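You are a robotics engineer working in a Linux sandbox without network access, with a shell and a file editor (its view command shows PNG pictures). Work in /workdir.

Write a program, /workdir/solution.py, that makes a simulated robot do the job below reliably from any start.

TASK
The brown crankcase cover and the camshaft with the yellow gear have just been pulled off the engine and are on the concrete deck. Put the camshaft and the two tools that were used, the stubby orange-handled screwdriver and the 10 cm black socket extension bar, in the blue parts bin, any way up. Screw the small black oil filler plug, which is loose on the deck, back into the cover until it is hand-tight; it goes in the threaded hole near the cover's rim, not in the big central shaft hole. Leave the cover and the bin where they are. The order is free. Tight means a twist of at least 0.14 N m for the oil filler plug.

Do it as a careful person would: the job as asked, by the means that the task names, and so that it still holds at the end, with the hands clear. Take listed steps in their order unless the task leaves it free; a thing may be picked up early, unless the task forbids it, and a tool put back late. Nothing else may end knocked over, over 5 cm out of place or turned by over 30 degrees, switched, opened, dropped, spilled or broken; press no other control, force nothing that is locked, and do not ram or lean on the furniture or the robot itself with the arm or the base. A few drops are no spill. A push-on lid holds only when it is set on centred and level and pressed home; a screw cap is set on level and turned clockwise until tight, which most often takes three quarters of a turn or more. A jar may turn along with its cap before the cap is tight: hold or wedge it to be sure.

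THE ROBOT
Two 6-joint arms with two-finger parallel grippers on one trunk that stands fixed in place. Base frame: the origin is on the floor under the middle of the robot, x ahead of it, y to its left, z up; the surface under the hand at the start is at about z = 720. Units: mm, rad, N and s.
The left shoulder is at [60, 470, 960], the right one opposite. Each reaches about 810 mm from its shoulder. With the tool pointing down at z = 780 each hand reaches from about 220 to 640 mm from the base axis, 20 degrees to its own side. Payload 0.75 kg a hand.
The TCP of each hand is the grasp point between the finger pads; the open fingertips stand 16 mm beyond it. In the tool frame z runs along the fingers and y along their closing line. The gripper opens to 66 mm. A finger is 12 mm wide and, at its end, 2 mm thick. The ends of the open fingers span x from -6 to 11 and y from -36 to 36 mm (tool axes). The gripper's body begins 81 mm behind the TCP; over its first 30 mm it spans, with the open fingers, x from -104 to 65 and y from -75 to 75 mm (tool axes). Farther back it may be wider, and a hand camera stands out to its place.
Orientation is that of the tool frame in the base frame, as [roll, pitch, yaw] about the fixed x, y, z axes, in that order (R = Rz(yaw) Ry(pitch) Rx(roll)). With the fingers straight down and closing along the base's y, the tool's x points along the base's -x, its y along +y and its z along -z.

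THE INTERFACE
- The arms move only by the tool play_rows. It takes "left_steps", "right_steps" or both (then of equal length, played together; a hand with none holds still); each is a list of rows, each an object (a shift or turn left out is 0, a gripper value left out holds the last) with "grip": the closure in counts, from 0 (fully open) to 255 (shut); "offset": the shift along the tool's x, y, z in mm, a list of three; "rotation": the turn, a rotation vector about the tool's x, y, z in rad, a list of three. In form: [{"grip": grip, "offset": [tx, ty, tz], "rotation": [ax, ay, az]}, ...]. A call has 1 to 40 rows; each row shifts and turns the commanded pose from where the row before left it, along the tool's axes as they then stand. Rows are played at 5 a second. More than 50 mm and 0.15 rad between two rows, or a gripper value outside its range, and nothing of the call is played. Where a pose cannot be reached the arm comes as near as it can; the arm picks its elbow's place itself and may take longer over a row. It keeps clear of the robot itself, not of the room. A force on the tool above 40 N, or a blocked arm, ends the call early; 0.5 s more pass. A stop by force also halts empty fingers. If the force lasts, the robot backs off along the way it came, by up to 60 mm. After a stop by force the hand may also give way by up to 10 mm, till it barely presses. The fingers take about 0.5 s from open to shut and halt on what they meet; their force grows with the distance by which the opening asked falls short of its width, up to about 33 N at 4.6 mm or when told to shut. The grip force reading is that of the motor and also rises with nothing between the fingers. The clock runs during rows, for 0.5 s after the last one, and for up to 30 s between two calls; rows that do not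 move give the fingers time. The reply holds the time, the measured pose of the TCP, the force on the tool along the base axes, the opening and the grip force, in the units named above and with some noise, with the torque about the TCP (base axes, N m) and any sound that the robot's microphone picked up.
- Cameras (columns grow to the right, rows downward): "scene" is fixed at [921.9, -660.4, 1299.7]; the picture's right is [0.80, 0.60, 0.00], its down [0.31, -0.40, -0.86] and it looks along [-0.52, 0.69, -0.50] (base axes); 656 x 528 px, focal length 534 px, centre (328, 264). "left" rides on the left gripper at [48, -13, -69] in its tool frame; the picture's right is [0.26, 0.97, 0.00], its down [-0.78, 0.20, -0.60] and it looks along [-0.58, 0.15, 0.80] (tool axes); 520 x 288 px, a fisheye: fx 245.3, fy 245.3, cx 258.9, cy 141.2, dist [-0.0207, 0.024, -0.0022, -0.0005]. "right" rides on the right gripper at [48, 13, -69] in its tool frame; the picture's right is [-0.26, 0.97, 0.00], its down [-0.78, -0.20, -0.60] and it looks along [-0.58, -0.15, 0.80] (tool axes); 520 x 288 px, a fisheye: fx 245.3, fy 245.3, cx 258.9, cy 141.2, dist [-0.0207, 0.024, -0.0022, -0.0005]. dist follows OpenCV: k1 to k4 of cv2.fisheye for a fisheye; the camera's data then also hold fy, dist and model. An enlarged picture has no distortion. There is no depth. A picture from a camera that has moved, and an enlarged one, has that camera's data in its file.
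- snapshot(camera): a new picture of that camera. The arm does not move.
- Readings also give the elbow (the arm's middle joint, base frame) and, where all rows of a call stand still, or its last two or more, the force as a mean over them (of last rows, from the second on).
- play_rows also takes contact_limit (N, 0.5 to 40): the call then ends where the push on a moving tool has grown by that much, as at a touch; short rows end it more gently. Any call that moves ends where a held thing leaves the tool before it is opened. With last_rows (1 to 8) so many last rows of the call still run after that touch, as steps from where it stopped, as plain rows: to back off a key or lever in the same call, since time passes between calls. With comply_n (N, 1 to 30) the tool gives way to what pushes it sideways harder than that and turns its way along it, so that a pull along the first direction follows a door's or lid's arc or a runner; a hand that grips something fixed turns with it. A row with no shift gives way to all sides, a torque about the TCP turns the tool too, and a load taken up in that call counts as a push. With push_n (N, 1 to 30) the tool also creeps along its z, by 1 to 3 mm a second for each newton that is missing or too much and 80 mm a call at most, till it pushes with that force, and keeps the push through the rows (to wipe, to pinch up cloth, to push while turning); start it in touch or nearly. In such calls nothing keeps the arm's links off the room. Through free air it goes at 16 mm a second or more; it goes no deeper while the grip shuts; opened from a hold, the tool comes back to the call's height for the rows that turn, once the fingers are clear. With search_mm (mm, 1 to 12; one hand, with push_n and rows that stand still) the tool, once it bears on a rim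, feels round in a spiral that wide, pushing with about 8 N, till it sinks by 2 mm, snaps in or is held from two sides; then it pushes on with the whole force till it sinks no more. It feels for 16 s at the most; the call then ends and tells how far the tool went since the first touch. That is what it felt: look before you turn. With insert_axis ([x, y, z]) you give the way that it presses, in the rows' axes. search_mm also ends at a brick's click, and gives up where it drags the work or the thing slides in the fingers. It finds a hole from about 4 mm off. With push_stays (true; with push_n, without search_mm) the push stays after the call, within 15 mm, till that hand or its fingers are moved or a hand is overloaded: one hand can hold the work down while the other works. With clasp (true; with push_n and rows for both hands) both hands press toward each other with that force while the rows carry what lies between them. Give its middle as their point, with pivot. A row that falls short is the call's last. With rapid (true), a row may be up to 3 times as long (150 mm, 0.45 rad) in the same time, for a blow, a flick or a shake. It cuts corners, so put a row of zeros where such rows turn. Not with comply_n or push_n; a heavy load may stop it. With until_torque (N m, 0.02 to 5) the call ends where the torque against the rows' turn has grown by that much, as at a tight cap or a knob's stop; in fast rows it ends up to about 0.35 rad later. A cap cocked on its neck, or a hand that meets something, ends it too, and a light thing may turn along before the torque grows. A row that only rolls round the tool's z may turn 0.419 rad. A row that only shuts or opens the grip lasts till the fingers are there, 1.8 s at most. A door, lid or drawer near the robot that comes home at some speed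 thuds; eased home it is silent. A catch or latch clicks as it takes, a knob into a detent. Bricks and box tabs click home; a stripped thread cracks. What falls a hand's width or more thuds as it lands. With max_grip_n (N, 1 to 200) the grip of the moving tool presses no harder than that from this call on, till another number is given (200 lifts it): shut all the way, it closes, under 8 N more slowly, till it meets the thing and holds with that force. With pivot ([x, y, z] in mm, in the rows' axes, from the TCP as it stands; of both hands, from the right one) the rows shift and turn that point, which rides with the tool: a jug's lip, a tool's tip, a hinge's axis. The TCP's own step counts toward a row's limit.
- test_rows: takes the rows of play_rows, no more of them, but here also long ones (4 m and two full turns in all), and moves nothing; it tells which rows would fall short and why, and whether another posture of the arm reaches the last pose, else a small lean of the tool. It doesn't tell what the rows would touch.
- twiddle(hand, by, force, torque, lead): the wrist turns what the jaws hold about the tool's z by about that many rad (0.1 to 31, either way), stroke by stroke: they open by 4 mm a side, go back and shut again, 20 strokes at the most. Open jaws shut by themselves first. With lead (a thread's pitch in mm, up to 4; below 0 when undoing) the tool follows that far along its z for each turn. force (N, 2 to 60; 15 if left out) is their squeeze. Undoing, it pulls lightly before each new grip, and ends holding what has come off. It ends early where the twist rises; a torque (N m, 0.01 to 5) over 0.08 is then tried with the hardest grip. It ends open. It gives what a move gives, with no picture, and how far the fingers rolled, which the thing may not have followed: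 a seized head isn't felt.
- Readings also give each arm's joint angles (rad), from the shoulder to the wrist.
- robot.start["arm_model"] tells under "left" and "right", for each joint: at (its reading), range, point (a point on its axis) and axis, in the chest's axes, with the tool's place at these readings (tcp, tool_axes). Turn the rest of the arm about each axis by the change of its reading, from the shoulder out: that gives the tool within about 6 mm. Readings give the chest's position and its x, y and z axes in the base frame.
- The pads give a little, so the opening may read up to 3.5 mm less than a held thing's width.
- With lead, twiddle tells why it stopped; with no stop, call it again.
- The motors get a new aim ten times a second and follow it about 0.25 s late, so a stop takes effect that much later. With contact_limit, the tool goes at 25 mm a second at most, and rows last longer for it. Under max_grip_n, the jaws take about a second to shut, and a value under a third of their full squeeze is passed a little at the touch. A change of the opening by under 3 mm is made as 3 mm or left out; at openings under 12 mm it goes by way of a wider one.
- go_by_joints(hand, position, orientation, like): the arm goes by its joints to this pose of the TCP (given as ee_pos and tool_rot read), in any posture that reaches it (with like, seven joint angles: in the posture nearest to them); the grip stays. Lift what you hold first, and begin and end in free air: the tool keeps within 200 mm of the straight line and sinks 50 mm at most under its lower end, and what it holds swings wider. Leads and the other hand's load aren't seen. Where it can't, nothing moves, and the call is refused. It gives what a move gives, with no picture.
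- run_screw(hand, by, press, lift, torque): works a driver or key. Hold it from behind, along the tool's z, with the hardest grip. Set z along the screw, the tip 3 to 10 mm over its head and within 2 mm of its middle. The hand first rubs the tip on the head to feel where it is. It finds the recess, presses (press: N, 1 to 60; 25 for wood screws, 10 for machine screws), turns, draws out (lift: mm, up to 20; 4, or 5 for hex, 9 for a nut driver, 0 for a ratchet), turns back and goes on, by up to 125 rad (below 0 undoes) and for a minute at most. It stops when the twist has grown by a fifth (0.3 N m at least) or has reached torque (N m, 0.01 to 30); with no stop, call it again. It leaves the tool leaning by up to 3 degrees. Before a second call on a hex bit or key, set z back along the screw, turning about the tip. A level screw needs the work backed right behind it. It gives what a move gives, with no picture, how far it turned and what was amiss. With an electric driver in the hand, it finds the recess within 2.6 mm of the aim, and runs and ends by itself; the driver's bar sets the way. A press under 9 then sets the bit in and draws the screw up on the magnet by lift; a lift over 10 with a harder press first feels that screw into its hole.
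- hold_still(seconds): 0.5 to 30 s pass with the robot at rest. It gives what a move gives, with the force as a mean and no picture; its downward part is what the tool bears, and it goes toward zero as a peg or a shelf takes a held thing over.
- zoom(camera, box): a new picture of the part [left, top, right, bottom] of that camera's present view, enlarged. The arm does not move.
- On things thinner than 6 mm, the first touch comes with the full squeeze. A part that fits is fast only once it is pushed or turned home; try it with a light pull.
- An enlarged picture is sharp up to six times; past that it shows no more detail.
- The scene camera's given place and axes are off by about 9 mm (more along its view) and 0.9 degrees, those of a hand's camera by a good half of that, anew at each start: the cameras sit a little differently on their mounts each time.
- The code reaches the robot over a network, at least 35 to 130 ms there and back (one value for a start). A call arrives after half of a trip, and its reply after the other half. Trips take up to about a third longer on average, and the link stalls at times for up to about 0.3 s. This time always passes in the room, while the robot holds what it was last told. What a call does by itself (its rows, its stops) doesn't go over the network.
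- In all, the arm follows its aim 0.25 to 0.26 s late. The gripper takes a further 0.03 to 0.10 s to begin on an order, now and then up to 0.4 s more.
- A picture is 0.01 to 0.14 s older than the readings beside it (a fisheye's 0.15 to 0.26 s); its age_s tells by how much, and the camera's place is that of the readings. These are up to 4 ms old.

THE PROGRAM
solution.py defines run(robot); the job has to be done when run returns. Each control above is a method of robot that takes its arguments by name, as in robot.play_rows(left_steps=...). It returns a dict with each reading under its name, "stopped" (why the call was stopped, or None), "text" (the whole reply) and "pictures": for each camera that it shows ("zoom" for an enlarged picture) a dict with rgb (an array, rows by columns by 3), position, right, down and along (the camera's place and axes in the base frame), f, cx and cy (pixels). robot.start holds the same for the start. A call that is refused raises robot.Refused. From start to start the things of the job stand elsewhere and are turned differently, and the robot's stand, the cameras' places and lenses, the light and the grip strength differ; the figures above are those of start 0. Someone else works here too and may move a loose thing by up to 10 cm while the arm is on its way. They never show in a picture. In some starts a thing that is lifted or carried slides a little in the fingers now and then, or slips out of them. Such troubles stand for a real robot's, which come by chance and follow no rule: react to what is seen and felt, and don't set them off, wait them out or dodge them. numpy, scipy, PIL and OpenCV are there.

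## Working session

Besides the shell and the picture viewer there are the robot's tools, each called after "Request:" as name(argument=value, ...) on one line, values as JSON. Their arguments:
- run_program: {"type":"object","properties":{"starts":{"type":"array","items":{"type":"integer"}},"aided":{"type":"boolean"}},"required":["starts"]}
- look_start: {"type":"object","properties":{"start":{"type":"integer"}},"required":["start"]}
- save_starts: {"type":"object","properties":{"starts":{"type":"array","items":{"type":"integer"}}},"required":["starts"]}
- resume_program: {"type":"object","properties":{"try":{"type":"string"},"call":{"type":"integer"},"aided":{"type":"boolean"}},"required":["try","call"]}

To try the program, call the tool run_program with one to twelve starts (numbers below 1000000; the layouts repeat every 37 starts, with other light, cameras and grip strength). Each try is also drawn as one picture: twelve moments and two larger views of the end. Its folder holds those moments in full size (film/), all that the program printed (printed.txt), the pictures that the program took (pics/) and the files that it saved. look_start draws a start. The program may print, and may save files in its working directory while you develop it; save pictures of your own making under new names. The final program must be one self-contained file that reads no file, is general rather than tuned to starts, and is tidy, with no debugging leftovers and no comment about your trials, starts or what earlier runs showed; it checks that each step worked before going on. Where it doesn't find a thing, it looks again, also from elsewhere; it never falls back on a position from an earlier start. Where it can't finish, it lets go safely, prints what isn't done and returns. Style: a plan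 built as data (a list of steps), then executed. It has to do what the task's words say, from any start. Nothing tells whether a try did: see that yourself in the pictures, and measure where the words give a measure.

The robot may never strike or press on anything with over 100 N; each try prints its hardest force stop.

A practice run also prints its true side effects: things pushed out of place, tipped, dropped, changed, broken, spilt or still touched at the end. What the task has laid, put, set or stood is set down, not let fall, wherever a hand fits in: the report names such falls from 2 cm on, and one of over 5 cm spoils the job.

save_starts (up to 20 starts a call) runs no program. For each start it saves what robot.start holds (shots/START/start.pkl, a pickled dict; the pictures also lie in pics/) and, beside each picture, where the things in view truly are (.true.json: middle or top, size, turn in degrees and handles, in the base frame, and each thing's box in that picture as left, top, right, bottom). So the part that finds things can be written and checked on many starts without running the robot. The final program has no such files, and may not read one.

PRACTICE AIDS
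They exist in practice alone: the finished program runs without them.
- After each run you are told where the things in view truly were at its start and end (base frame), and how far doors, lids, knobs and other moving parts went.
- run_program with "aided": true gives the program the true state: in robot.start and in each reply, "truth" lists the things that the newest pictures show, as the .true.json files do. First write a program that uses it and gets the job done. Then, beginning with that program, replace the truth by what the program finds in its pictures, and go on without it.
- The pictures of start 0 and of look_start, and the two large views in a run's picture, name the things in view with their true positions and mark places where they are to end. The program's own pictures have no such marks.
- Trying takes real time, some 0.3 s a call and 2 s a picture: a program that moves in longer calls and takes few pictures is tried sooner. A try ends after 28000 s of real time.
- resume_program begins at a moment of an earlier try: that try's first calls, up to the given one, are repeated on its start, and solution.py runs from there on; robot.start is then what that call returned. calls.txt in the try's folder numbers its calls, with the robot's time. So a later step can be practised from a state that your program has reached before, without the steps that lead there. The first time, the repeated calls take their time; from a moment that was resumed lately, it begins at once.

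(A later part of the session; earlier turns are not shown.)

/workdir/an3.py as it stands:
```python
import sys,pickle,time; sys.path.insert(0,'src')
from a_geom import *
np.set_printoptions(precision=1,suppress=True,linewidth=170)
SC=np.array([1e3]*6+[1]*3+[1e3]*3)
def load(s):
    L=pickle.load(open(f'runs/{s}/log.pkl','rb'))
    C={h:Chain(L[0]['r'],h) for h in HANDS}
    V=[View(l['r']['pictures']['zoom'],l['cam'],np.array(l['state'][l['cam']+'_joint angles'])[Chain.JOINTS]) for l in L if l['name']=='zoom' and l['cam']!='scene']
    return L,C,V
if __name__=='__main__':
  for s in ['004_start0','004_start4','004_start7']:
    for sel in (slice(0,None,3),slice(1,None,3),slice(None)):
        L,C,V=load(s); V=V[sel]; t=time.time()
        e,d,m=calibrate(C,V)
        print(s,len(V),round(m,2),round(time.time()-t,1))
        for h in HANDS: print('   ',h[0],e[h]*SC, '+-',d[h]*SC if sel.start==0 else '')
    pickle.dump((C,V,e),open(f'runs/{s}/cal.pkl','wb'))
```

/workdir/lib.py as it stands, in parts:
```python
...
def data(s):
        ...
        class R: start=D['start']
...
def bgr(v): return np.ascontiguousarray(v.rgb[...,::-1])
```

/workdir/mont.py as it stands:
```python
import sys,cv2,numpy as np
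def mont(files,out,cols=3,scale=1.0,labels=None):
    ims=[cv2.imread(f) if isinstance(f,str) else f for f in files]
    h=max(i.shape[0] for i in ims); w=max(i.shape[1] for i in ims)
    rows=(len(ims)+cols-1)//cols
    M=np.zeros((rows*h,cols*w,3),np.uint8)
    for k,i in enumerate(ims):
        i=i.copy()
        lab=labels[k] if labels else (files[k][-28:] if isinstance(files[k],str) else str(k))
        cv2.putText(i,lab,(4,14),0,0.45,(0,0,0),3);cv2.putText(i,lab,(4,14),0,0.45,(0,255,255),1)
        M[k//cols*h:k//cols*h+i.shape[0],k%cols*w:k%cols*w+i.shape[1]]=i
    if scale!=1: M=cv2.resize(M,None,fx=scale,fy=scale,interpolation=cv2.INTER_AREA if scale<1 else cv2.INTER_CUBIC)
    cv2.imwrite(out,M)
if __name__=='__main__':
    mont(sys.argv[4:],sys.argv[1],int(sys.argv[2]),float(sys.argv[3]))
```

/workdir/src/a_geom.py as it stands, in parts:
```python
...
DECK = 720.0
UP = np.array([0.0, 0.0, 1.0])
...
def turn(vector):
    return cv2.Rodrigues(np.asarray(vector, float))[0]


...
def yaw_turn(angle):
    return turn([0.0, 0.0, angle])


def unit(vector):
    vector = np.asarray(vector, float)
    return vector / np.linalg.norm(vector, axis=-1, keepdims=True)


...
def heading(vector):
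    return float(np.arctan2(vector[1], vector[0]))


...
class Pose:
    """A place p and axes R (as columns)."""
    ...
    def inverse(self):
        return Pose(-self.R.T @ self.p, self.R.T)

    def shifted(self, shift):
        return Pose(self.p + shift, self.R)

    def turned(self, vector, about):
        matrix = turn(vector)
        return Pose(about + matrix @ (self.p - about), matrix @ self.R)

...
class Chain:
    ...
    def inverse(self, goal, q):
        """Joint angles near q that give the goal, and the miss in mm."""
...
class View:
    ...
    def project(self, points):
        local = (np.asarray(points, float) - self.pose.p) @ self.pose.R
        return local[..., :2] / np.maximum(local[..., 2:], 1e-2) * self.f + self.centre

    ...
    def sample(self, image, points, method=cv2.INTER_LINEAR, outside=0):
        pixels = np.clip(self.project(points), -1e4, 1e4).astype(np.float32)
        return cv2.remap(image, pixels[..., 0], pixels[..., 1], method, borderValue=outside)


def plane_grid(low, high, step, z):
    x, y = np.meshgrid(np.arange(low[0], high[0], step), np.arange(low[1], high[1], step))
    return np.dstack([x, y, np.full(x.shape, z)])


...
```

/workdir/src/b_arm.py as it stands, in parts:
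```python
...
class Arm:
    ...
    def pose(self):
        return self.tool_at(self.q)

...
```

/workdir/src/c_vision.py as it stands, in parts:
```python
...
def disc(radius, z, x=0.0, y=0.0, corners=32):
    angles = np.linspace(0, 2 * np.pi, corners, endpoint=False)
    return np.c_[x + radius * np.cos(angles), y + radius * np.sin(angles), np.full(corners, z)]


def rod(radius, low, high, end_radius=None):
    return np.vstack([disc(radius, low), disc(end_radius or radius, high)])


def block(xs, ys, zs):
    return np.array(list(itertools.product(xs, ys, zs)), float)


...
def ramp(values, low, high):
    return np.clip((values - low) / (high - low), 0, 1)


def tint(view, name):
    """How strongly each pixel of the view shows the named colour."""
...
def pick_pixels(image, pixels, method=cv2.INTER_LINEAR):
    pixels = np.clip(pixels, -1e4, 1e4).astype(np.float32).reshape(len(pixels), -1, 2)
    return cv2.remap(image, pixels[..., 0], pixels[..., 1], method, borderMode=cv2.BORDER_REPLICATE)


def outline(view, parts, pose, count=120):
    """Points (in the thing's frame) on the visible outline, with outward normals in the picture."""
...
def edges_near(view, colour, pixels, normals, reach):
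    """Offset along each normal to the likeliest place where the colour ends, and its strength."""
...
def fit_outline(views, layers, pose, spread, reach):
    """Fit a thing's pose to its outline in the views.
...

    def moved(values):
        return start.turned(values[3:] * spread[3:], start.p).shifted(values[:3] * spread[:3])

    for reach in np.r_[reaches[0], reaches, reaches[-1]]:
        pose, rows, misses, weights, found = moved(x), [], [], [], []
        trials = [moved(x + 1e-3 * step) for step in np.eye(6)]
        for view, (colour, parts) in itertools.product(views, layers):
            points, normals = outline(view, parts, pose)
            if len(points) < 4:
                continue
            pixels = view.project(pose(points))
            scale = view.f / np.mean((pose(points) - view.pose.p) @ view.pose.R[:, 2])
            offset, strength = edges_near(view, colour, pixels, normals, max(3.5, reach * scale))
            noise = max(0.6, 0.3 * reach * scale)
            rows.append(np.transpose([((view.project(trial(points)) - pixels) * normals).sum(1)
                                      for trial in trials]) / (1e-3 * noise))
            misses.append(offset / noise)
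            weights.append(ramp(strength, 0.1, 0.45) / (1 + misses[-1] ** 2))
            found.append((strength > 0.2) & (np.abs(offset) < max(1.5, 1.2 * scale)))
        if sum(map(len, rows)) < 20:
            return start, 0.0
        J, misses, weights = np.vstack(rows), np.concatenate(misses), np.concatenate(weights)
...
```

View /workdir/start0/pics/000_scene.png

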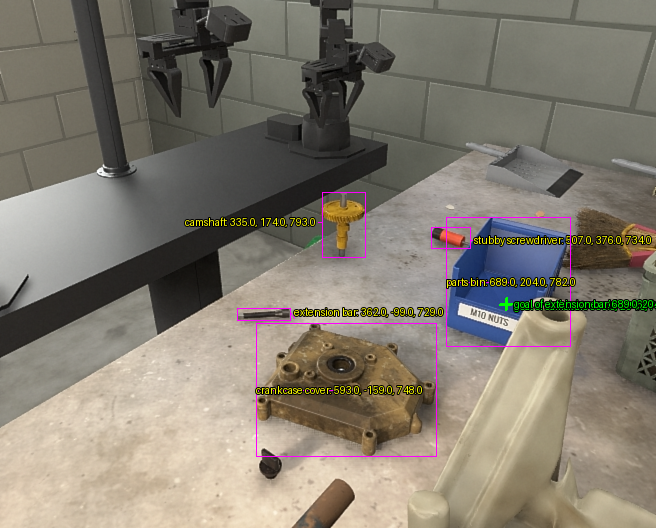

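```bash
cd /workdir && cat an6.py an4.py; cat shots/0/pics/000_scene.true.json 2>/dev/null | head -120; ls shots/0 shots/0/pics
```

```text
from an3 import *
import json
def truth_s(s):
    T={}
    for c in ['scene','left','right']:
        for t in json.load(open(f'shots/{s}/pics/000_{c}.true.json'))['things']:
            if 'centre' in t: T[t['name']]=t
    return T
def minlean(C,p,elb=0.15):
    a=heading(p-C.shoulder)
    for lean in range(0,70,2):
        q,e=C.inverse(pointing_down(p,a,np.radians(lean),a),np.array([a*C.axes[0][2],0.5,1.2,0,1.3,0]))
        if e<0.1 and q[2]>elb: return lean
    return 99
if __name__=='__main__':
  for s in range(37):
    st=pickle.load(open(f'shots/{s}/start.pkl','rb'));T=truth_s(s);C={h:Chain(st,h) for h in HANDS}
    t=T['crankcase cover'];hole=Pose([*t['centre'][:2],0],yaw_turn(np.radians(t['yaw'])))([-73.5,-38,795])
    o=f'{s:2d} hole {hole[:2].round()}'
    def d(p): return ' '.join(f"{h[0]}{np.linalg.norm((p-C[h].shoulder)[:2]):.0f}/{minlean(C[h],p)}" for h in HANDS)
    o+=' '+d(hole)
    for n,z in(('oil filler plug',752),('parts bin',750),('extension bar',736),('stubby screwdriver',738),('camshaft',860)):
        if n in T: o+=f' | {n[:4]} '+d(np.array([*T[n]['centre'][:2],z]))
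        else: o+=' |'+' '*22
    print(o)
from an3 import *
from mont import mont
import json
def truth(L):
    T={}
    for l in L:
        for t in l['r'].get('truth',[]):
            if 'centre' in t: T[t['name']]=t
    return T
def fmask(V,h):
    g=np.percentile([cv2.cvtColor(v.rgb,cv2.COLOR_RGB2GRAY) for v in V if v.hand==h],85,axis=0)
    return cv2.erode((g>100).astype(np.uint8),np.ones((7,7)))
def stack(V,M,P):
    out=[]
    for v in V:
        im=v.sample(v.rgb,P,cv2.INTER_CUBIC).astype(np.float32); m=v.sample(M[v.hand],P,cv2.INTER_NEAREST)
        d=v.pose.p-P[P.shape[0]//2,P.shape[1]//2]
        if m.mean()<0.3 or d[2]/np.linalg.norm(d)<0.75: continue
        im[m==0]=np.nan; out.append(im)
    return np.array(out)
if __name__=='__main__':
    import warnings;warnings.simplefilter('ignore')
    ims=[]
    for s in ['004_start0','004_start4','004_start7']:
        L=pickle.load(open(f'runs/{s}/log.pkl','rb')); C,V,e=pickle.load(open(f'runs/{s}/cal.pkl','rb'))
        t=truth(L)['crankcase cover']; F=Pose([*t['centre'][:2],0],yaw_turn(np.radians(t['yaw'])))
        M={h:fmask(V,h) for h in HANDS}
        for z in (758,776):
            P=F(plane_grid([-130,-110],[130,110],0.4,z))
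            S=stack(V,M,P); print(len(S))
            im=np.nan_to_num(np.nanmedian(S,0)).astype(np.uint8)[...,::-1].copy()
            for x in range(-120,130,20):
                cv2.putText(im,str(x),(int((x+130)/.4)-8,545),0,0.35,(0,0,255)); im[530:536,int((x+130)/.4)]=0
            for y in range(-100,110,20):
                cv2.putText(im,str(y),(8,int((y+110)/.4)+3),0,0.35,(0,0,255)); im[int((y+110)/.4),:6]=0
            ims.append(im)
    mont([ims[i] for i in (0,2,4,1,3,5)],'v/a.png',3)
{"time_s": 0.0, "things": [{"name": "camshaft", "centre": [335.0, 174.0, 793.0], "size": [85.0, 85.0, 147.0], "yaw": 13.0, "tilt": 0, "foot_top_z": [720.0, 867.0], "box": [322, 192, 365, 257]}, {"name": "parts bin", "top": [689.0, 204.0, 724.0], "size": [136.0, 221.0], "yaw": 7.0}, {"name": "stubby screwdriver", "centre": [507.0, 376.0, 734.0], "size": [107.0, 29.0, 29.0], "yaw": -1.0, "tilt": 1, "foot_top_z": [719.0, 749.0], "box": [431, 227, 470, 248]}, {"name": "parts bin", "centre": [689.0, 204.0, 782.0], "size": [150.0, 235.0, 125.0], "yaw": 7.0, "tilt": 0, "foot_top_z": [720.0, 845.0], "handles": [[704.0, 90.0, 785.0]], "box": [446, 217, 570, 346]}, {"name": "extension bar", "centre": [362.0, -99.0, 729.0], "size": [82.0, 68.0, 18.0], "yaw": -177.0, "tilt": 0, "foot_top_z": [720.0, 738.0], "box": [237, 308, 290, 320]}, {"name": "crankcase cover", "centre": [593.0, -159.0, 748.0], "size": [246.0, 205.0, 56.0], "yaw": 15.0, "tilt": 0, "foot_top_z": [720.0, 776.0], "box": [256, 323, 436, 456]}]}shots/0:
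pics
start.pkl

shots/0/pics:
000_left.json
000_left.png
000_left.true.json
000_right.json
000_right.png
000_right.true.json
000_scene.json
000_scene.png
000_scene.true.json
```

```bash
cd /workdir && cat > t2.py <<'E'
exec(open('lib.py').read())
ims=[]
for s in ('006_start2','006_start12'):
    D=data(s); ims+=[bgr(v) for v in D['hole']]
mont(ims,'v/a.png',4,0.8)
E
python3 t2.py
```

```text
(no output)
```

View /workdir/v/a.png

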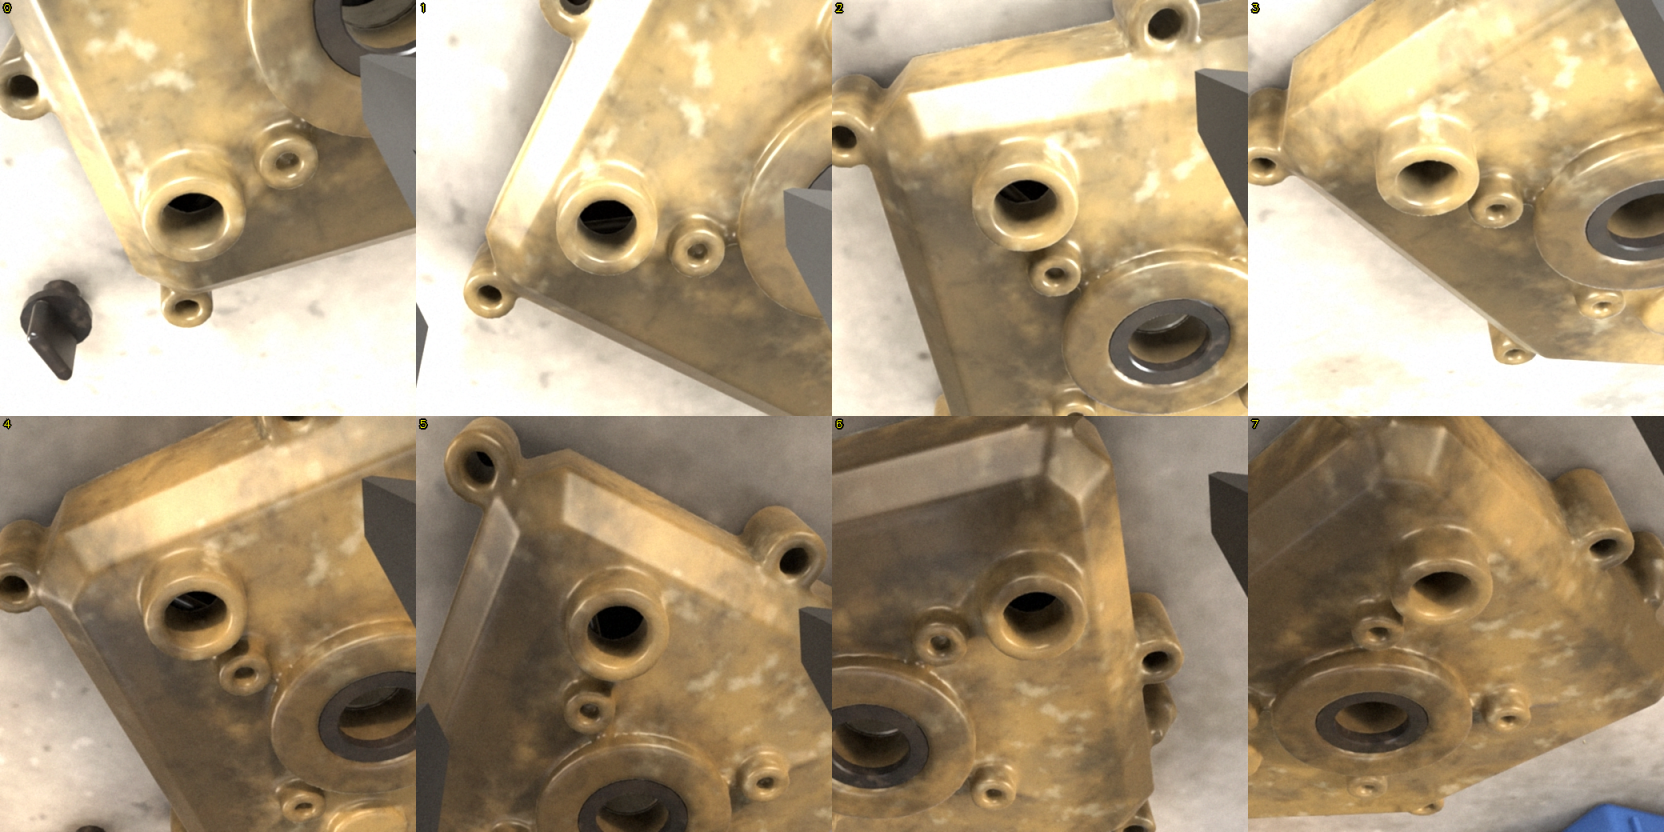

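```bash
cd /workdir && cat an8.py | head -70; python3 - <<'E'
import pickle
L=pickle.load(open('runs/006_start2/data.pkl','rb'))
print(L['truth']); print([k for k in L['log'][-1][1]])
print(L['start']['text'][:3000])
E
```

```text
exec(open('lib.py').read())
def fitshape(sets,make,p0,spread,names,reach=(4,3,2,1.5,1.5)):
    p=np.array(p0,float); poses=[s[1] for s in sets]
    for r in reach:
        A=[];b=[];W=[];n=len(p)+6*len(sets)
        for k,(V,_) in enumerate(sets):
            poses[k],sh=fit_outline(V,make(p),poses[k],spread,max(r,1.6)); pose=poses[k]
            for v in V:
                for li,(c,parts) in enumerate(make(p)):
                    P,N=outline(v,parts,pose,200)
                    if len(P)<4: continue
                    u=v.project(pose(P)); sc=v.f/np.mean((pose(P)-v.pose.p)@v.pose.R[:,2])
                    off,st=edges_near(v,c,u,N,max(3.5,r*sc))
                    # motion of outline points with shape parameters: via support change of nearest vertices
                    allv=np.vstack(parts); from scipy.spatial import cKDTree
                    ii=np.zeros((len(P),2),int);ww=np.zeros(len(P))
                    o=0;best=np.full(len(P),1e9)
                    for part in parts:
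                        h=cv2.convexHull(v.project(pose(part)).astype(np.float32),returnPoints=False)[:,0]
                        for a_,b_ in zip(h,np.roll(h,-1)):
                            e=part[b_]-part[a_]; t=np.clip((P-part[a_])@e/max(e@e,1e-9),0,1); d=np.linalg.norm(part[a_]+t[:,None]*e-P,axis=1)
                            m=d<best;best[m]=d[m];ii[m]=(o+a_,o+b_);ww[m]=t[m]
                        o+=len(part)
                    J=np.zeros((len(P),n))
                    for j in range(len(p)):
                        d=np.vstack(make(p+0.01*np.eye(len(p))[j])[li][1])-allv
                        J[:,j]=((v.project(pose(P+d[ii[:,0]]*(1-ww[:,None])+d[ii[:,1]]*ww[:,None]))-u)*N).sum(1)/0.01
                    for j in range(6):
                        x=np.eye(6)[j]*1e-3*np.array(spread)
                        J[:,len(p)+6*k+j]=((v.project(pose.turned(x[3:],pose.p).shifted(x[:3])(P))-u)*N).sum(1)/1e-3
                    A.append(J);b.append(off);W.append(ramp(st,.1,.45)/(1+(off/max(.7,.3*r*sc))**2))
            if r==reach[-1]: print('  share',round(sh,2),pose.p,round(np.degrees(heading(pose.R[:,0])),1))
        A=np.vstack(A);b=np.concatenate(b);W=np.concatenate(W)
        x=np.linalg.solve((A.T*W)@A+np.eye(n)*1,A.T@(W*b)); p+=x[:len(p)]
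    print(dict(zip(names.split(),p.round(1).tolist()))); return p,poses
Ds=[data('006_start2'),data('006_start12')]
FL=[30,30,1e-3,1e-6,1e-6,0.5]
def start(D,name,make,p,key,yaws=None,tilt=np.eye(3),z=DECK,reach=14,off=(0,0,0)):
    t=D['truth'][name]; best=None
    for y in yaws or [0]:
        P=Pose([*t['centre'][:2],z],yaw_turn(np.radians(t['yaw']+y)))@Pose(off,tilt)
        r=fit_outline(D[key],make(np.array(p,float)),P,FL,reach)
        if best is None or r[1]>best[1]: best=r
    return D[key],best[0]
if __name__=='__main__':
    ims=[]
    def tab(w,t,z0,z1,c=1.2): return np.vstack([block((-w+c,w-c),(-t,t),(z0,z1-c)),block((-w,w),(-t+c,t-c),(z0,z1-c)),block((-w+c,w-c),(-t+c,t-c),(z1,))])
    mk=lambda p:[('dark',[rod(p[0],0,p[1]),rod(p[2],p[1],p[3]),tab(p[4],p[5],p[3],p[6])])]; p0=[8,12,14.5,17,14,3.3,37]
    S=[start(D,'oil filler plug',mk,p0,'plug') for D in Ds]
    p,P=fitshape(S,mk,p0,FL,'shank_r fl_z0 fl_r fl_z1 tab_w tab_t top'); ims+=[show(v,mk(p),P[0]) for v in S[0][0][2:]]
    mk=lambda p:[('yellow',[rod(p[0],p[1],p[2]),rod(p[3],p[4],p[1])])]; p0=[42,105,117,10.5,20]
    S=[start(D,'camshaft',mk,p0,'camshaft') for D in Ds]
    p,P=fitshape(S,mk,p0,FL,'gear_r z0 z1 shaft_r z'); ims+=[show(v,mk(p),P[0]) for v in S[0][0][1:2]]
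    LIE=turn([0,np.pi/2,0]); FZ=[30,30,3,1e-6,1e-6,0.5]
    mk=lambda p:[('orange',[rod(p[0],p[1],25)]),('dark',[rod(p[0],-p[2],-p[2]+0.1)])][:1]; p0=[14,-25,47]
    S=[start(D,'stubby screwdriver',mk,p0,'stubby screwdriver',[0,180],LIE,DECK+14) for D in Ds]
    p,P=fitshape(S,mk,p0,FL,'r z0 end'); 
    full=[('',[rod(14,-47,25),rod(3,25,60)])]; ims+=[show(S[0][0][0],full,P[0])]
    mk=lambda p:[('dark',[rod(p[0],p[1],p[2]),rod(p[0],p[2],p[3],p[4]),rod(p[4],p[3],50)])]; p0=[5.5,-38,25,38,9]
    S=[start(D,'extension bar',mk,p0,'extension bar',[38,-38,142,-142],LIE,DECK+8) for D in Ds]
    p,P=fitshape(S,mk,p0,FL,'r z0 cone0 cone1 R'); ims+=[show(v,mk(p),P[0]) for v in S[0][0][:1]]
    def mkb(p):
        w,l,h,f,W,L=p
        def wall(x0,x1,y0,y1,top): 
            s=(top/h); 
            return np.vstack([block((x0*w,x1*w),(y0*l,y1*l),(0,)),block((x0*(w+(W-w)*s),x1*(w+(W-w)*s)),(y0*(l+(L-l)*s),y1*(l+(L-l)*s)),(top,))])
        return [('blue',[wall(-1,1,-1,1,f),wall(-1,-.93,-1,1,h),wall(.93,1,-1,1,h),wall(-1,1,.97,1,h)])]
    p0=[72,115,125,65,74,117]
    for D in Ds: D['b']=D['parts bin']+[v for v in D['survey'] if v.hand=='left']
    S=[start(D,'parts bin',mkb,p0,'b') for D in Ds]
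{'camshaft': {'name': 'camshaft', 'centre': [390.0, 205.0, 793.0], 'size': [85.0, 85.0, 147.0], 'yaw': 170.0, 'tilt': 0, 'foot_top_z': [720.0, 867.0]}, 'stubby screwdriver': {'name': 'stubby screwdriver', 'centre': [348.0, 397.0, 734.0], 'size': [107.0, 29.0, 29.0], 'yaw': -91.0, 'tilt': 1, 'foot_top_z': [719.0, 749.0]}, 'parts bin': {'name': 'parts bin', 'centre': [573.0, 378.0, 782.0], 'size': [150.0, 235.0, 125.0], 'yaw': 74.0, 'tilt': 0, 'foot_top_z': [720.0, 845.0], 'handles': [[683.0, 347.0, 785.0]]}, 'extension bar': {'name': 'extension bar', 'centre': [272.0, 77.0, 729.0], 'size': [82.0, 68.0, 18.0], 'yaw': 110.0, 'tilt': 0, 'foot_top_z': [720.0, 738.0]}, 'crankcase cover': {'name': 'crankcase cover', 'centre': [469.0, -31.0, 748.0], 'size': [246.0, 205.0, 56.0], 'yaw': 85.0, 'tilt': 0, 'foot_top_z': [720.0, 776.0]}, 'oil filler plug': {'name': 'oil filler plug', 'centre': [550.0, -190.0, 738.0], 'size': [29.0, 29.0, 37.0], 'yaw': 0.0, 'tilt': 0, 'foot_top_z': [720.0, 757.0]}, 'plaster flake': {'name': 'plaster flake', 'centre': [354.0, 709.0, 721.0], 'size': [31.0, 23.0, 2.0], 'yaw': -40.0, 'tilt': 0, 'foot_top_z': [720.0, 722.0]}, 'cover bolt': {'name': 'cover bolt', 'centre': [758.0, -478.0, 916.0], 'size': [17.0, 17.0, 56.0], 'yaw': 100.0, 'tilt': 85, 'foot_top_z': [901.0, 930.0]}, '10 mm tee wrench': {'name': '10 mm tee wrench', 'centre': [804.0, -385.0, 729.0], 'size': [208.0, 110.0, 18.0], 'yaw': -90.0, 'tilt': 0, 'foot_top_z': [719.0, 738.0]}, 'parts bag': {'name': 'parts bag', 'centre': [949.0, 382.0, 949.0], 'size': [101.0, 81.0, 21.0], 'yaw': -93.0, 'tilt': 11, 'foot_top_z': [929.0, 969.0]}, 'engine': {'name': 'engine', 'centre': [920.0, -508.0, 1005.0], 'size': [502.0, 585.0, 441.0], 'yaw': -90.0, 'tilt': 90, 'foot_top_z': [712.0, 1297.0]}}
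['stopped', 'time_s', 'left_ee_pos', 'left_tool_rot', 'left_ft_force', 'left_mean force', 'left_moment', 'left_grip_width', 'left_grasp_force', 'left_joint angles', 'left_elbow', 'right_ee_pos', 'right_tool_rot', 'right_ft_force', 'right_mean force', 'right_moment', 'right_grip_width', 'right_grasp_force', 'right_joint angles', 'right_elbow', 'chest position', 'chest axes', 'truth']
time_s: 0.0
left_ee_pos: [296.0, 296.4, 1141.8]
left_tool_rot: [3.138, -0.005, 3.14]
left_ft_force: [0.7, 0.5, 1.3]
left_moment: [0.0, -0.02, 0.0]
left_grip_width: 66.1
left_grasp_force: 0.1
left_joint angles: [0.635, -0.183, 0.0, 1.497, 0.0, 1.834, 0.632]
left_elbow: [63.1, 468.0, 1266.1]
right_ee_pos: [289.9, -2.6, 1028.6]
right_tool_rot: [-3.127, -0.007, -3.14]
right_ft_force: [-0.4, -0.7, -0.3]
right_moment: [0.06, 0.0, 0.01]
right_grip_width: 66.1
right_grasp_force: 0.0
right_joint angles: [1.114, 0.667, 0.0, 0.672, 0.0, 1.82, 1.112]
right_elbow: [162.1, -262.1, 1159.1]
chest position: [0.0, -0.1, 960.2]
chest axes: [[1.0, -0.0002, 0.0], [0.0002, 1.0, 0.0], [0.0, 0.0, 1.0]]
```

```bash
cd /workdir && cat > an9.py <<'E'
exec(open('lib.py').read())
def fitcircle(V,c,r,near=True,fixz=False,reach=5):
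    x=np.r_[c,r].astype(float)
    for rc in (reach,reach*.7,reach*.5,2,1.5,1.5):
        A=[];b=[];W=[];Q=[]
        for v in V:
            ang=np.linspace(0,2*np.pi,48,endpoint=False); d=np.c_[np.cos(ang),np.sin(ang),0*ang]
            to=unit((v.pose.p-x[:3])*(1,1,0))
            if (v.pose.p-x[:3])@v.pose.R[:,2]>-20 or unit(v.pose.p-x[:3])[2]<0.55: continue
            if near: d=d[d@to>0.25]
            f=lambda x:v.project(x[:3]+x[3]*d)
            u=f(x); t=v.project(x[:3]+x[3]*(d+0.01*np.cross(UP,d)))-u; n=unit(t[:,::-1]*(1,-1)); n*=np.sign((n*(u-v.project(x[:3]))).sum(1))[:,None]
            ok=np.all((u>3)&(u<515),1)
            if ok.sum()<4: continue
            ok&=pick_pixels(v.clear,u,cv2.INTER_NEAREST)[:,0]>0
            sc=v.f/np.linalg.norm(v.pose.p-x[:3])
            off,st=edges_near(v,'dark',u,n,max(3,rc*sc))
            A.append(np.transpose([((f(x+1e-3*e)-u)*n).sum(1)/1e-3 for e in np.eye(4)])[ok]);b.append(off[ok]);W.append((ramp(st,.1,.45)/(1+(off/max(.7,.3*rc*sc))**2))[ok]);Q.append(off[ok]/sc)
        if not A: return x,0
        A=np.vstack(A);b=np.concatenate(b);W=np.concatenate(W)
        x+=np.linalg.solve((A.T*W)@A+np.diag([.01,.01,1e6 if fixz else .3,.3]),A.T@(W*b))
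    return x,np.median(np.abs(np.concatenate(Q)))
ims=[]
for s in ('006_start2','006_start12'):
    D=data(s); t=D['truth']['crankcase cover']; F=Pose([*t['centre'][:2],0],yaw_turn(np.radians(t['yaw'])))
    np.set_printoptions(precision=2)
    V=D['hole']
    h,e=fitcircle(V,F([-73.5,-38,775]),9,reach=8); print('hole',F.inverse()(h[:3]),h[3],e)
    for v in V: print('   single',fitcircle([v],h[:3],h[3],fixz=True,reach=2)[0]-h)
    h2,e=fitcircle([v for v in D['survey']],h[:3],9,reach=2); print('hole survey',F.inverse()(h2[:3]),h2[3],e)
    V=V+D['survey']
    off=h[:3]-F([-73.5,-38,775]); off[2]=0
    c,e=fitcircle(V,F([-12,.5,776])+off,20,near=False); print('seal',F.inverse()(c[:3]),c[3],e, 'dist',np.linalg.norm((c-h)[:2]))
    G=Pose([*h[:2],720],yaw_turn(heading(c[:3]-h[:3])))
    for b in [(-81,-91),(73,-91),(123,28),(50,90),(-79,91),(-99,3)]:
        x,e=fitcircle(V,F([b[0]-12,b[1]+.5,758])+off,4,reach=6); print('bolt',G.inverse()(x[:3]),x[3],e)
    for z in (38,55):
        P=G(plane_grid([-70,-140],[230,140],0.45,z))
        S=[]
        for v in V:
            im=v.sample(v.rgb,P,cv2.INTER_CUBIC).astype(np.float32); m=v.sample(v.clear,P,cv2.INTER_NEAREST)*(unit(v.pose.p-P)[...,2]>0.7)
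            im[m==0]=np.nan; S.append(im)
        import warnings;warnings.simplefilter('ignore')
        im=np.nan_to_num(np.nanmedian(S,0)).astype(np.uint8)[...,::-1].copy()
        for x in range(-60,230,20):
            cv2.putText(im,str(x),(int((x+70)/.45)-8,615),0,0.35,(0,0,255)); im[598:604,int((x+70)/.45)]=0
        for y in range(-120,140,20):
            cv2.putText(im,str(y),(8,int((y+140)/.45)+3),0,0.35,(0,0,255)); im[int((y+140)/.45),:6]=0
        ims.append(im)
mont(ims,'v/a.png',2)
E
python3 an9.py
```

```text
hole [-76.06 -39.24 774.61] 8.917659293325416 0.11979583973691738
   single [ 0.25 -0.31  0.    0.38]
   single [-0.06 -0.17 -0.   -0.1 ]
   single [0.13 0.48 0.   0.23]
   single [0.65 0.47 0.   0.73]
hole survey [-76.24 -39.1  775.16] 8.335936023362637 0.3470716537385869
seal [-12.46   0.98 771.3 ] 20.053292337250262 0.9108830093543065 dist 75.24984532746258
bolt [-43.54 -34.46  30.62] 4.398047560203112 0.25333210973256864
bolt [  90.34 -117.79   30.86] 4.159310302957975 0.38437956984202626
bolt [190.23 -42.74  35.27] 2.7984905356335648 0.46087662697269444
bolt [162.37  55.36  36.89] 1.8865002006551064 0.758369882703054
bolt [ 55.15 124.49  31.4 ] 4.0006546748534815 0.2045138499341252
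bolt [-6.63 56.19 30.61] 4.41923782702239 0.3524251158898986
hole [-75.42 -38.21 774.57] 9.152322531261616 0.09493055080526241
   single [-0.27 -0.03 -0.   -0.07]
   single [-0.32 -0.27 -0.   -0.39]
   single [ 0.11 -0.09 -0.   -0.04]
   single [0.35 0.58 0.   0.45]
hole survey [-75.25 -38.44 775.99] 8.467475411149275 0.415346950267791
seal [-12.08   1.9  770.69] 20.03178805016835 0.3880687164685831 dist 74.96483330184633
bolt [-43.44 -34.2   29.83] 4.134281095257658 0.33743255352447193
bolt [  90.67 -118.15   30.85] 4.007761924198448 0.2699821463520723
bolt [198.26 -41.5   30.68] 3.4598778333917672 0.25591716158050676
bolt [162.61  49.64  39.11] 4.46474758715533 1.183280066719826
bolt [ 54.28 123.19  29.95] 3.2445343871060524 0.31907799397598235
bolt [-6.99 55.82 30.74] 4.406720951305878 0.730452477123258
```

View /workdir/v/a.png

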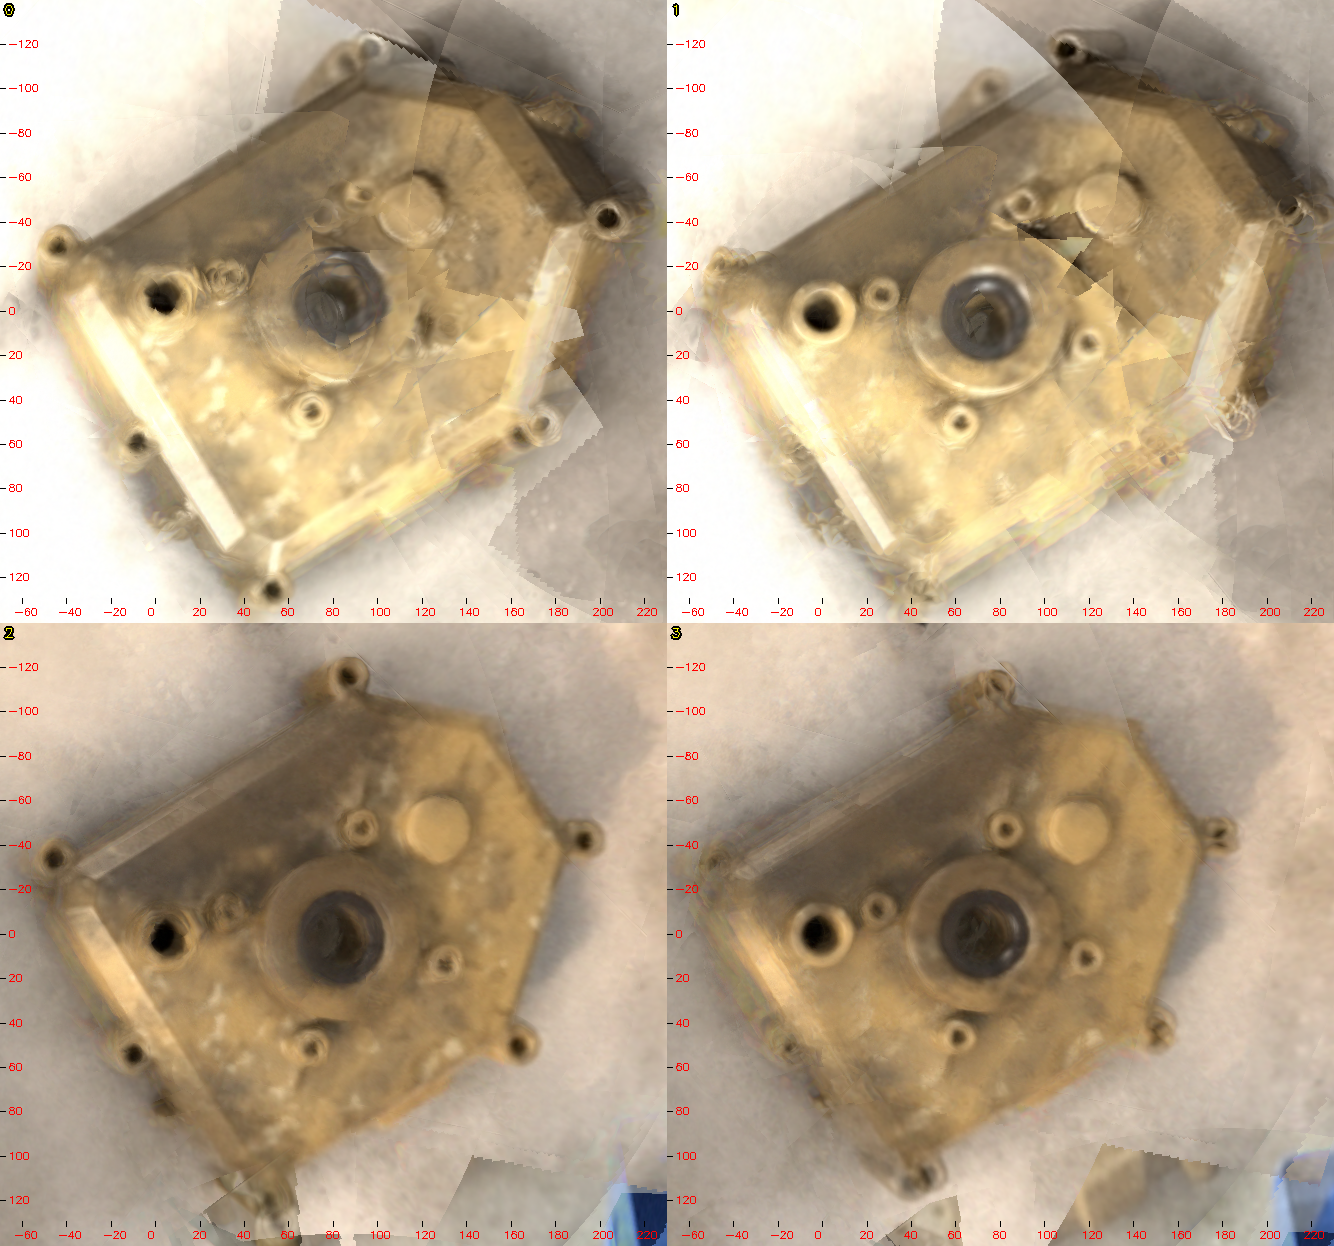

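```bash
cd /workdir && python3 - <<'E'
import re
s=open('src/c_vision.py').read()
s=s.replace('''            points, normals = outline(view, parts, pose)
            if len(points) < 4:
                continue
''','''            points, normals = outline(view, parts, pose)
            if colour == "bore":
                near = (normals * (view.project(pose(points) - UP) - view.project(pose(points)))).sum(1)
                points, normals = points[near > 0], normals[near > 0]
            if len(points) < 4:
                continue
''')
open('src/c_vision.py','w').write(s)
E
cat > src/d_things.py <<'E'


# ---------------------------------------------------------------- things

class Thing:
    """A thing's looks (coloured convex parts), its solid body and the ways it can rest."""

    def __init__(self, name, layers, body, tilts=(0.0,), turns=24, trust=0.6):
        self.name, self.layers, self.body, self.turns, self.trust = name, layers, body, turns, trust
        self.rests = [self.resting(np.radians(tilt)) for tilt in tilts]
        self.middle = (np.vstack(body).min(0) + np.vstack(body).max(0)) / 2
        self.radius = np.linalg.norm(np.vstack(body) - self.middle, axis=1).max()
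        self.pose = None

    def resting(self, tilt):
        axes = turn([0.0, tilt, 0.0])
        return Pose([0.0, 0.0, -(np.vstack(self.body) @ axes[2]).min()], axes)

    @property
    def centre(self):
        return self.pose(self.middle)


def bin_wall(xs, ys, top):
    flare = 1 + 0.04 * top / 125
    return np.vstack([block(xs, ys, (0,)), block(xs, ys, (top,)) * (flare, flare, 1)])


def make_things():
    plug = [rod(8.9, 0, 11.8), rod(14.1, 11.8, 16.7), block((-12.7, 12.7), (-2.7, 2.7), (16.7, 36.4))]
    bar = [rod(4.8, -32.4, 23.5), rod(4.8, 23.5, 37.8, 8.2), rod(8.2, 37.8, 50)]
    handle, cap = rod(13.7, -25, 25), rod(13.7, -47, -25)
    gear, shaft = rod(43, 103.5, 112.5), rod(9.7, 21, 103.5)
    tub = bin_wall((-71, 71), (-112, 112), 70)
    walls = [bin_wall((-71, -66), (-112, 112), 125), bin_wall((66, 71), (-112, 112), 125),
             bin_wall((-71, 71), (108, 112), 125)]
    bolts = [(-43.5, -34.3), (90.5, -118), (198, -41.5), (55, 124), (-6.8, 56)]
    rim = np.array([(-52, -42), (90, -129), (158, -101), (209, -44), (178, 58), (53, 135), (-16, 61)])
    shell = np.vstack([np.c_[rim, np.full(len(rim), z)] for z in (0, 44)])
    things = [
        Thing("cover", [("dark", [disc(20, 51, 75)]), ("bore", [disc(9, 54.6)]),
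                        ("bore", [disc(4.3, 30.6, x, y, 12) for x, y in bolts])],
              [shell, rod(14.5, 0, 56), rod(36, 0, 53) + (75, 0, 0)], turns=120, trust=0.5),
        Thing("bin", [("blue", [tub] + walls)], [tub] + walls, turns=48, trust=0.5),
        Thing("camshaft", [("yellow", [gear, shaft])], [gear, shaft, rod(7, 0, 147)], (0, 70), trust=0.5),
        Thing("screwdriver", [("orange", [handle]), ("dark", [cap])], [handle, cap, rod(3, 25, 60)], (90,)),
        Thing("bar", [("dark", bar)], bar + [rod(4, -48, -32.4)], (87.5,), turns=48),
        Thing("plug", [("dark", plug)], plug, (0, 66, 100))]
    return {thing.name: thing for thing in things}


# ---------------------------------------------------------------- finding things

CELL = 2.0
CONTRAST = {"blue": 0.6, "yellow": 0.6, "orange": 0.6, "dark": 1.0, "bore": 0.7}


def evidence(views, colour, grid):
    """The median, over the views that see each point of the grid, of its colour."""
    stack = []
    for view in views:
        seen = (view.sample(view.clear, grid, cv2.INTER_NEAREST) > 0) & (unit(view.pose.p - grid)[..., 2] > 0.5)
        image = tint(view, colour)
        ground = np.percentile(image[view.clear > 0], 30) if colour in ("dark", "bore") else 0.0
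        stack.append(np.where(seen, view.sample(image, grid) - ground, np.inf))
    stack = np.sort(stack, 0)
    count = np.isfinite(stack).sum(0, keepdims=True)
    middle = sum(np.take_along_axis(stack, np.maximum(k, 0), 0)[0] for k in ((count - 1) // 2, count // 2))
    return np.where(count[0] > 0, middle / 2, 0).astype(np.float32)


def contrast_kernel(parts, pose):
    """Weights that take the mean over the parts' footprint less the mean round it."""
    half = int(max(np.abs(pose(part)[:, :2]).max() for part in parts) / CELL) + 8
    inside = np.zeros((2 * half + 1,) * 2, np.uint8)
    for part in parts:
        corners = cv2.convexHull((16 * (pose(part)[:, :2] / CELL + half)).round().astype(np.int32))
        cv2.fillConvexPoly(inside, corners, 1, shift=4)
    away = cv2.distanceTransform(1 - inside, cv2.DIST_L2, 3)
    around = (away > 1) & (away < 5)
    return (inside / inside.sum() - around / around.sum()).astype(np.float32)


def candidates(views, thing, low, high, taken, count):
    """Likely resting poses of the thing within the region, away from the taken bodies."""
    found = []
    for rest in thing.rests:
        grids = [plane_grid(low, high, CELL, DECK + rest(parts[0])[:, 2].mean()) for _, parts in thing.layers]
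        maps = [evidence(views, colour, grid) / CONTRAST[colour] for (colour, _), grid in zip(thing.layers, grids)]
        poses = [Pose([0, 0, 0], yaw_turn(yaw)) @ rest for yaw in np.arange(thing.turns) * 2 * np.pi / thing.turns]
        scores = []
        for pose in poses:
            each = [cv2.filter2D(image, -1, contrast_kernel(parts, pose))
                    for image, (_, parts) in zip(maps, thing.layers)]
            scores.append(np.min(each, 0) + 0.3 * np.mean(each, 0))
        best, which = np.max(scores, 0), np.argmax(scores, 0)
        for body in taken:
            cv2.fillConvexPoly(best, cv2.convexHull(((body[:, :2] - low) / CELL).round().astype(np.int32)), 0)
        for _ in range(count):
            row, column = np.unravel_index(np.argmax(best), best.shape)
            if best[row, column] < 0.15:
                break
            found.append(poses[which[row, column]].shifted([*grids[0][row, column, :2], DECK]))
            cv2.circle(best, (int(column), int(row)), 10, 0, -1)
    return found


def best_views(views, point, count=6):
    """The views that show a point largest and from above."""
    def worth(view):
        pixel, ray = view.project(point), view.pose.p - point
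        shown = np.all((pixel > 10) & (pixel < 510)) and view.clear[int(pixel[1]), int(pixel[0])]
        return shown * view.f * ray[2] / (ray @ ray)
    return [view for view in sorted(views, key=worth, reverse=True)[:count] if worth(view) > 0]


ON_DECK = [30, 30, 0.7, 0.005, 0.005, 0.4]


def search(views, thing, low, high, taken=(), count=3):
    """The pose of the thing that fits the views best, and the share of its outline found."""
    fits = [(None, 0.0)]
    for pose in candidates(views, thing, np.array(low), np.array(high), taken, count):
        centre = pose(thing.middle)
        for flip in (0.0, np.pi):
            start = pose.turned([0, 0, flip], centre)
            fits.append(fit_outline(best_views(views, centre), thing.layers, start, ON_DECK, 4 + thing.radius / 14))
    return max(fits, key=lambda fit: fit[1])
E
cat > t3.py <<'E'
exec(open('lib.py').read())
N={'cover':'crankcase cover','bin':'parts bin','camshaft':'camshaft','screwdriver':'stubby screwdriver','bar':'extension bar','plug':'oil filler plug'}
for s in sys.argv[1:]:
    D=data(s); V=D['survey']; T=make_things(); taken=[]
    for n,t in T.items():
        t0=time.time(); p,sh=search(V,t,(120,-620),(900,680),taken); t.pose=p
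        print(n,round(sh,2),t.centre if p else None,D['truth'].get(N[n],{}).get('centre'),round(np.degrees(np.arccos(p.R[2,2]))),'%.1fs'%(time.time()-t0))
        taken.append(p(np.vstack(t.body)))
E
python3 t3.py 006_start2 006_start12
```

```text
cover 0.87 [462.  -42.3 748.5] [469.0, -31.0, 748.0] 0 7.1s
bin 0.78 [570.1 379.5 781.3] [573.0, 378.0, 782.0] 0 1.7s
camshaft 0.84 [387.  206.2 793.6] [390.0, 205.0, 793.0] 0 2.7s
screwdriver 0.85 [345.1 399.3 732.2] [348.0, 397.0, 734.0] 90 2.4s
bar 0.95 [265.6  79.9 726.8] [272.0, 77.0, 729.0] 87 1.9s
plug 0.98 [ 548.5 -187.7  737.7] [550.0, -190.0, 738.0] 0 3.8s
cover 0.92 [ 540.9 -131.9  748. ] [551.0, -139.0, 748.0] 1 6.9s
bin 0.88 [606.4 204.9 783.1] [605.0, 201.0, 782.0] 1 1.7s
camshaft 0.87 [426.2 168.7 791.1] [424.0, 166.0, 793.0] 1 2.6s
screwdriver 0.8 [305.6 288.2 732.3] [304.0, 287.0, 734.0] 91 2.2s
bar 0.83 [305.6  -1.7 726.1] [307.0, -2.0, 729.0] 87 1.9s
plug 0.97 [ 603.4 -286.5  738. ] [600.0, -290.0, 738.0] 0 3.5s
```

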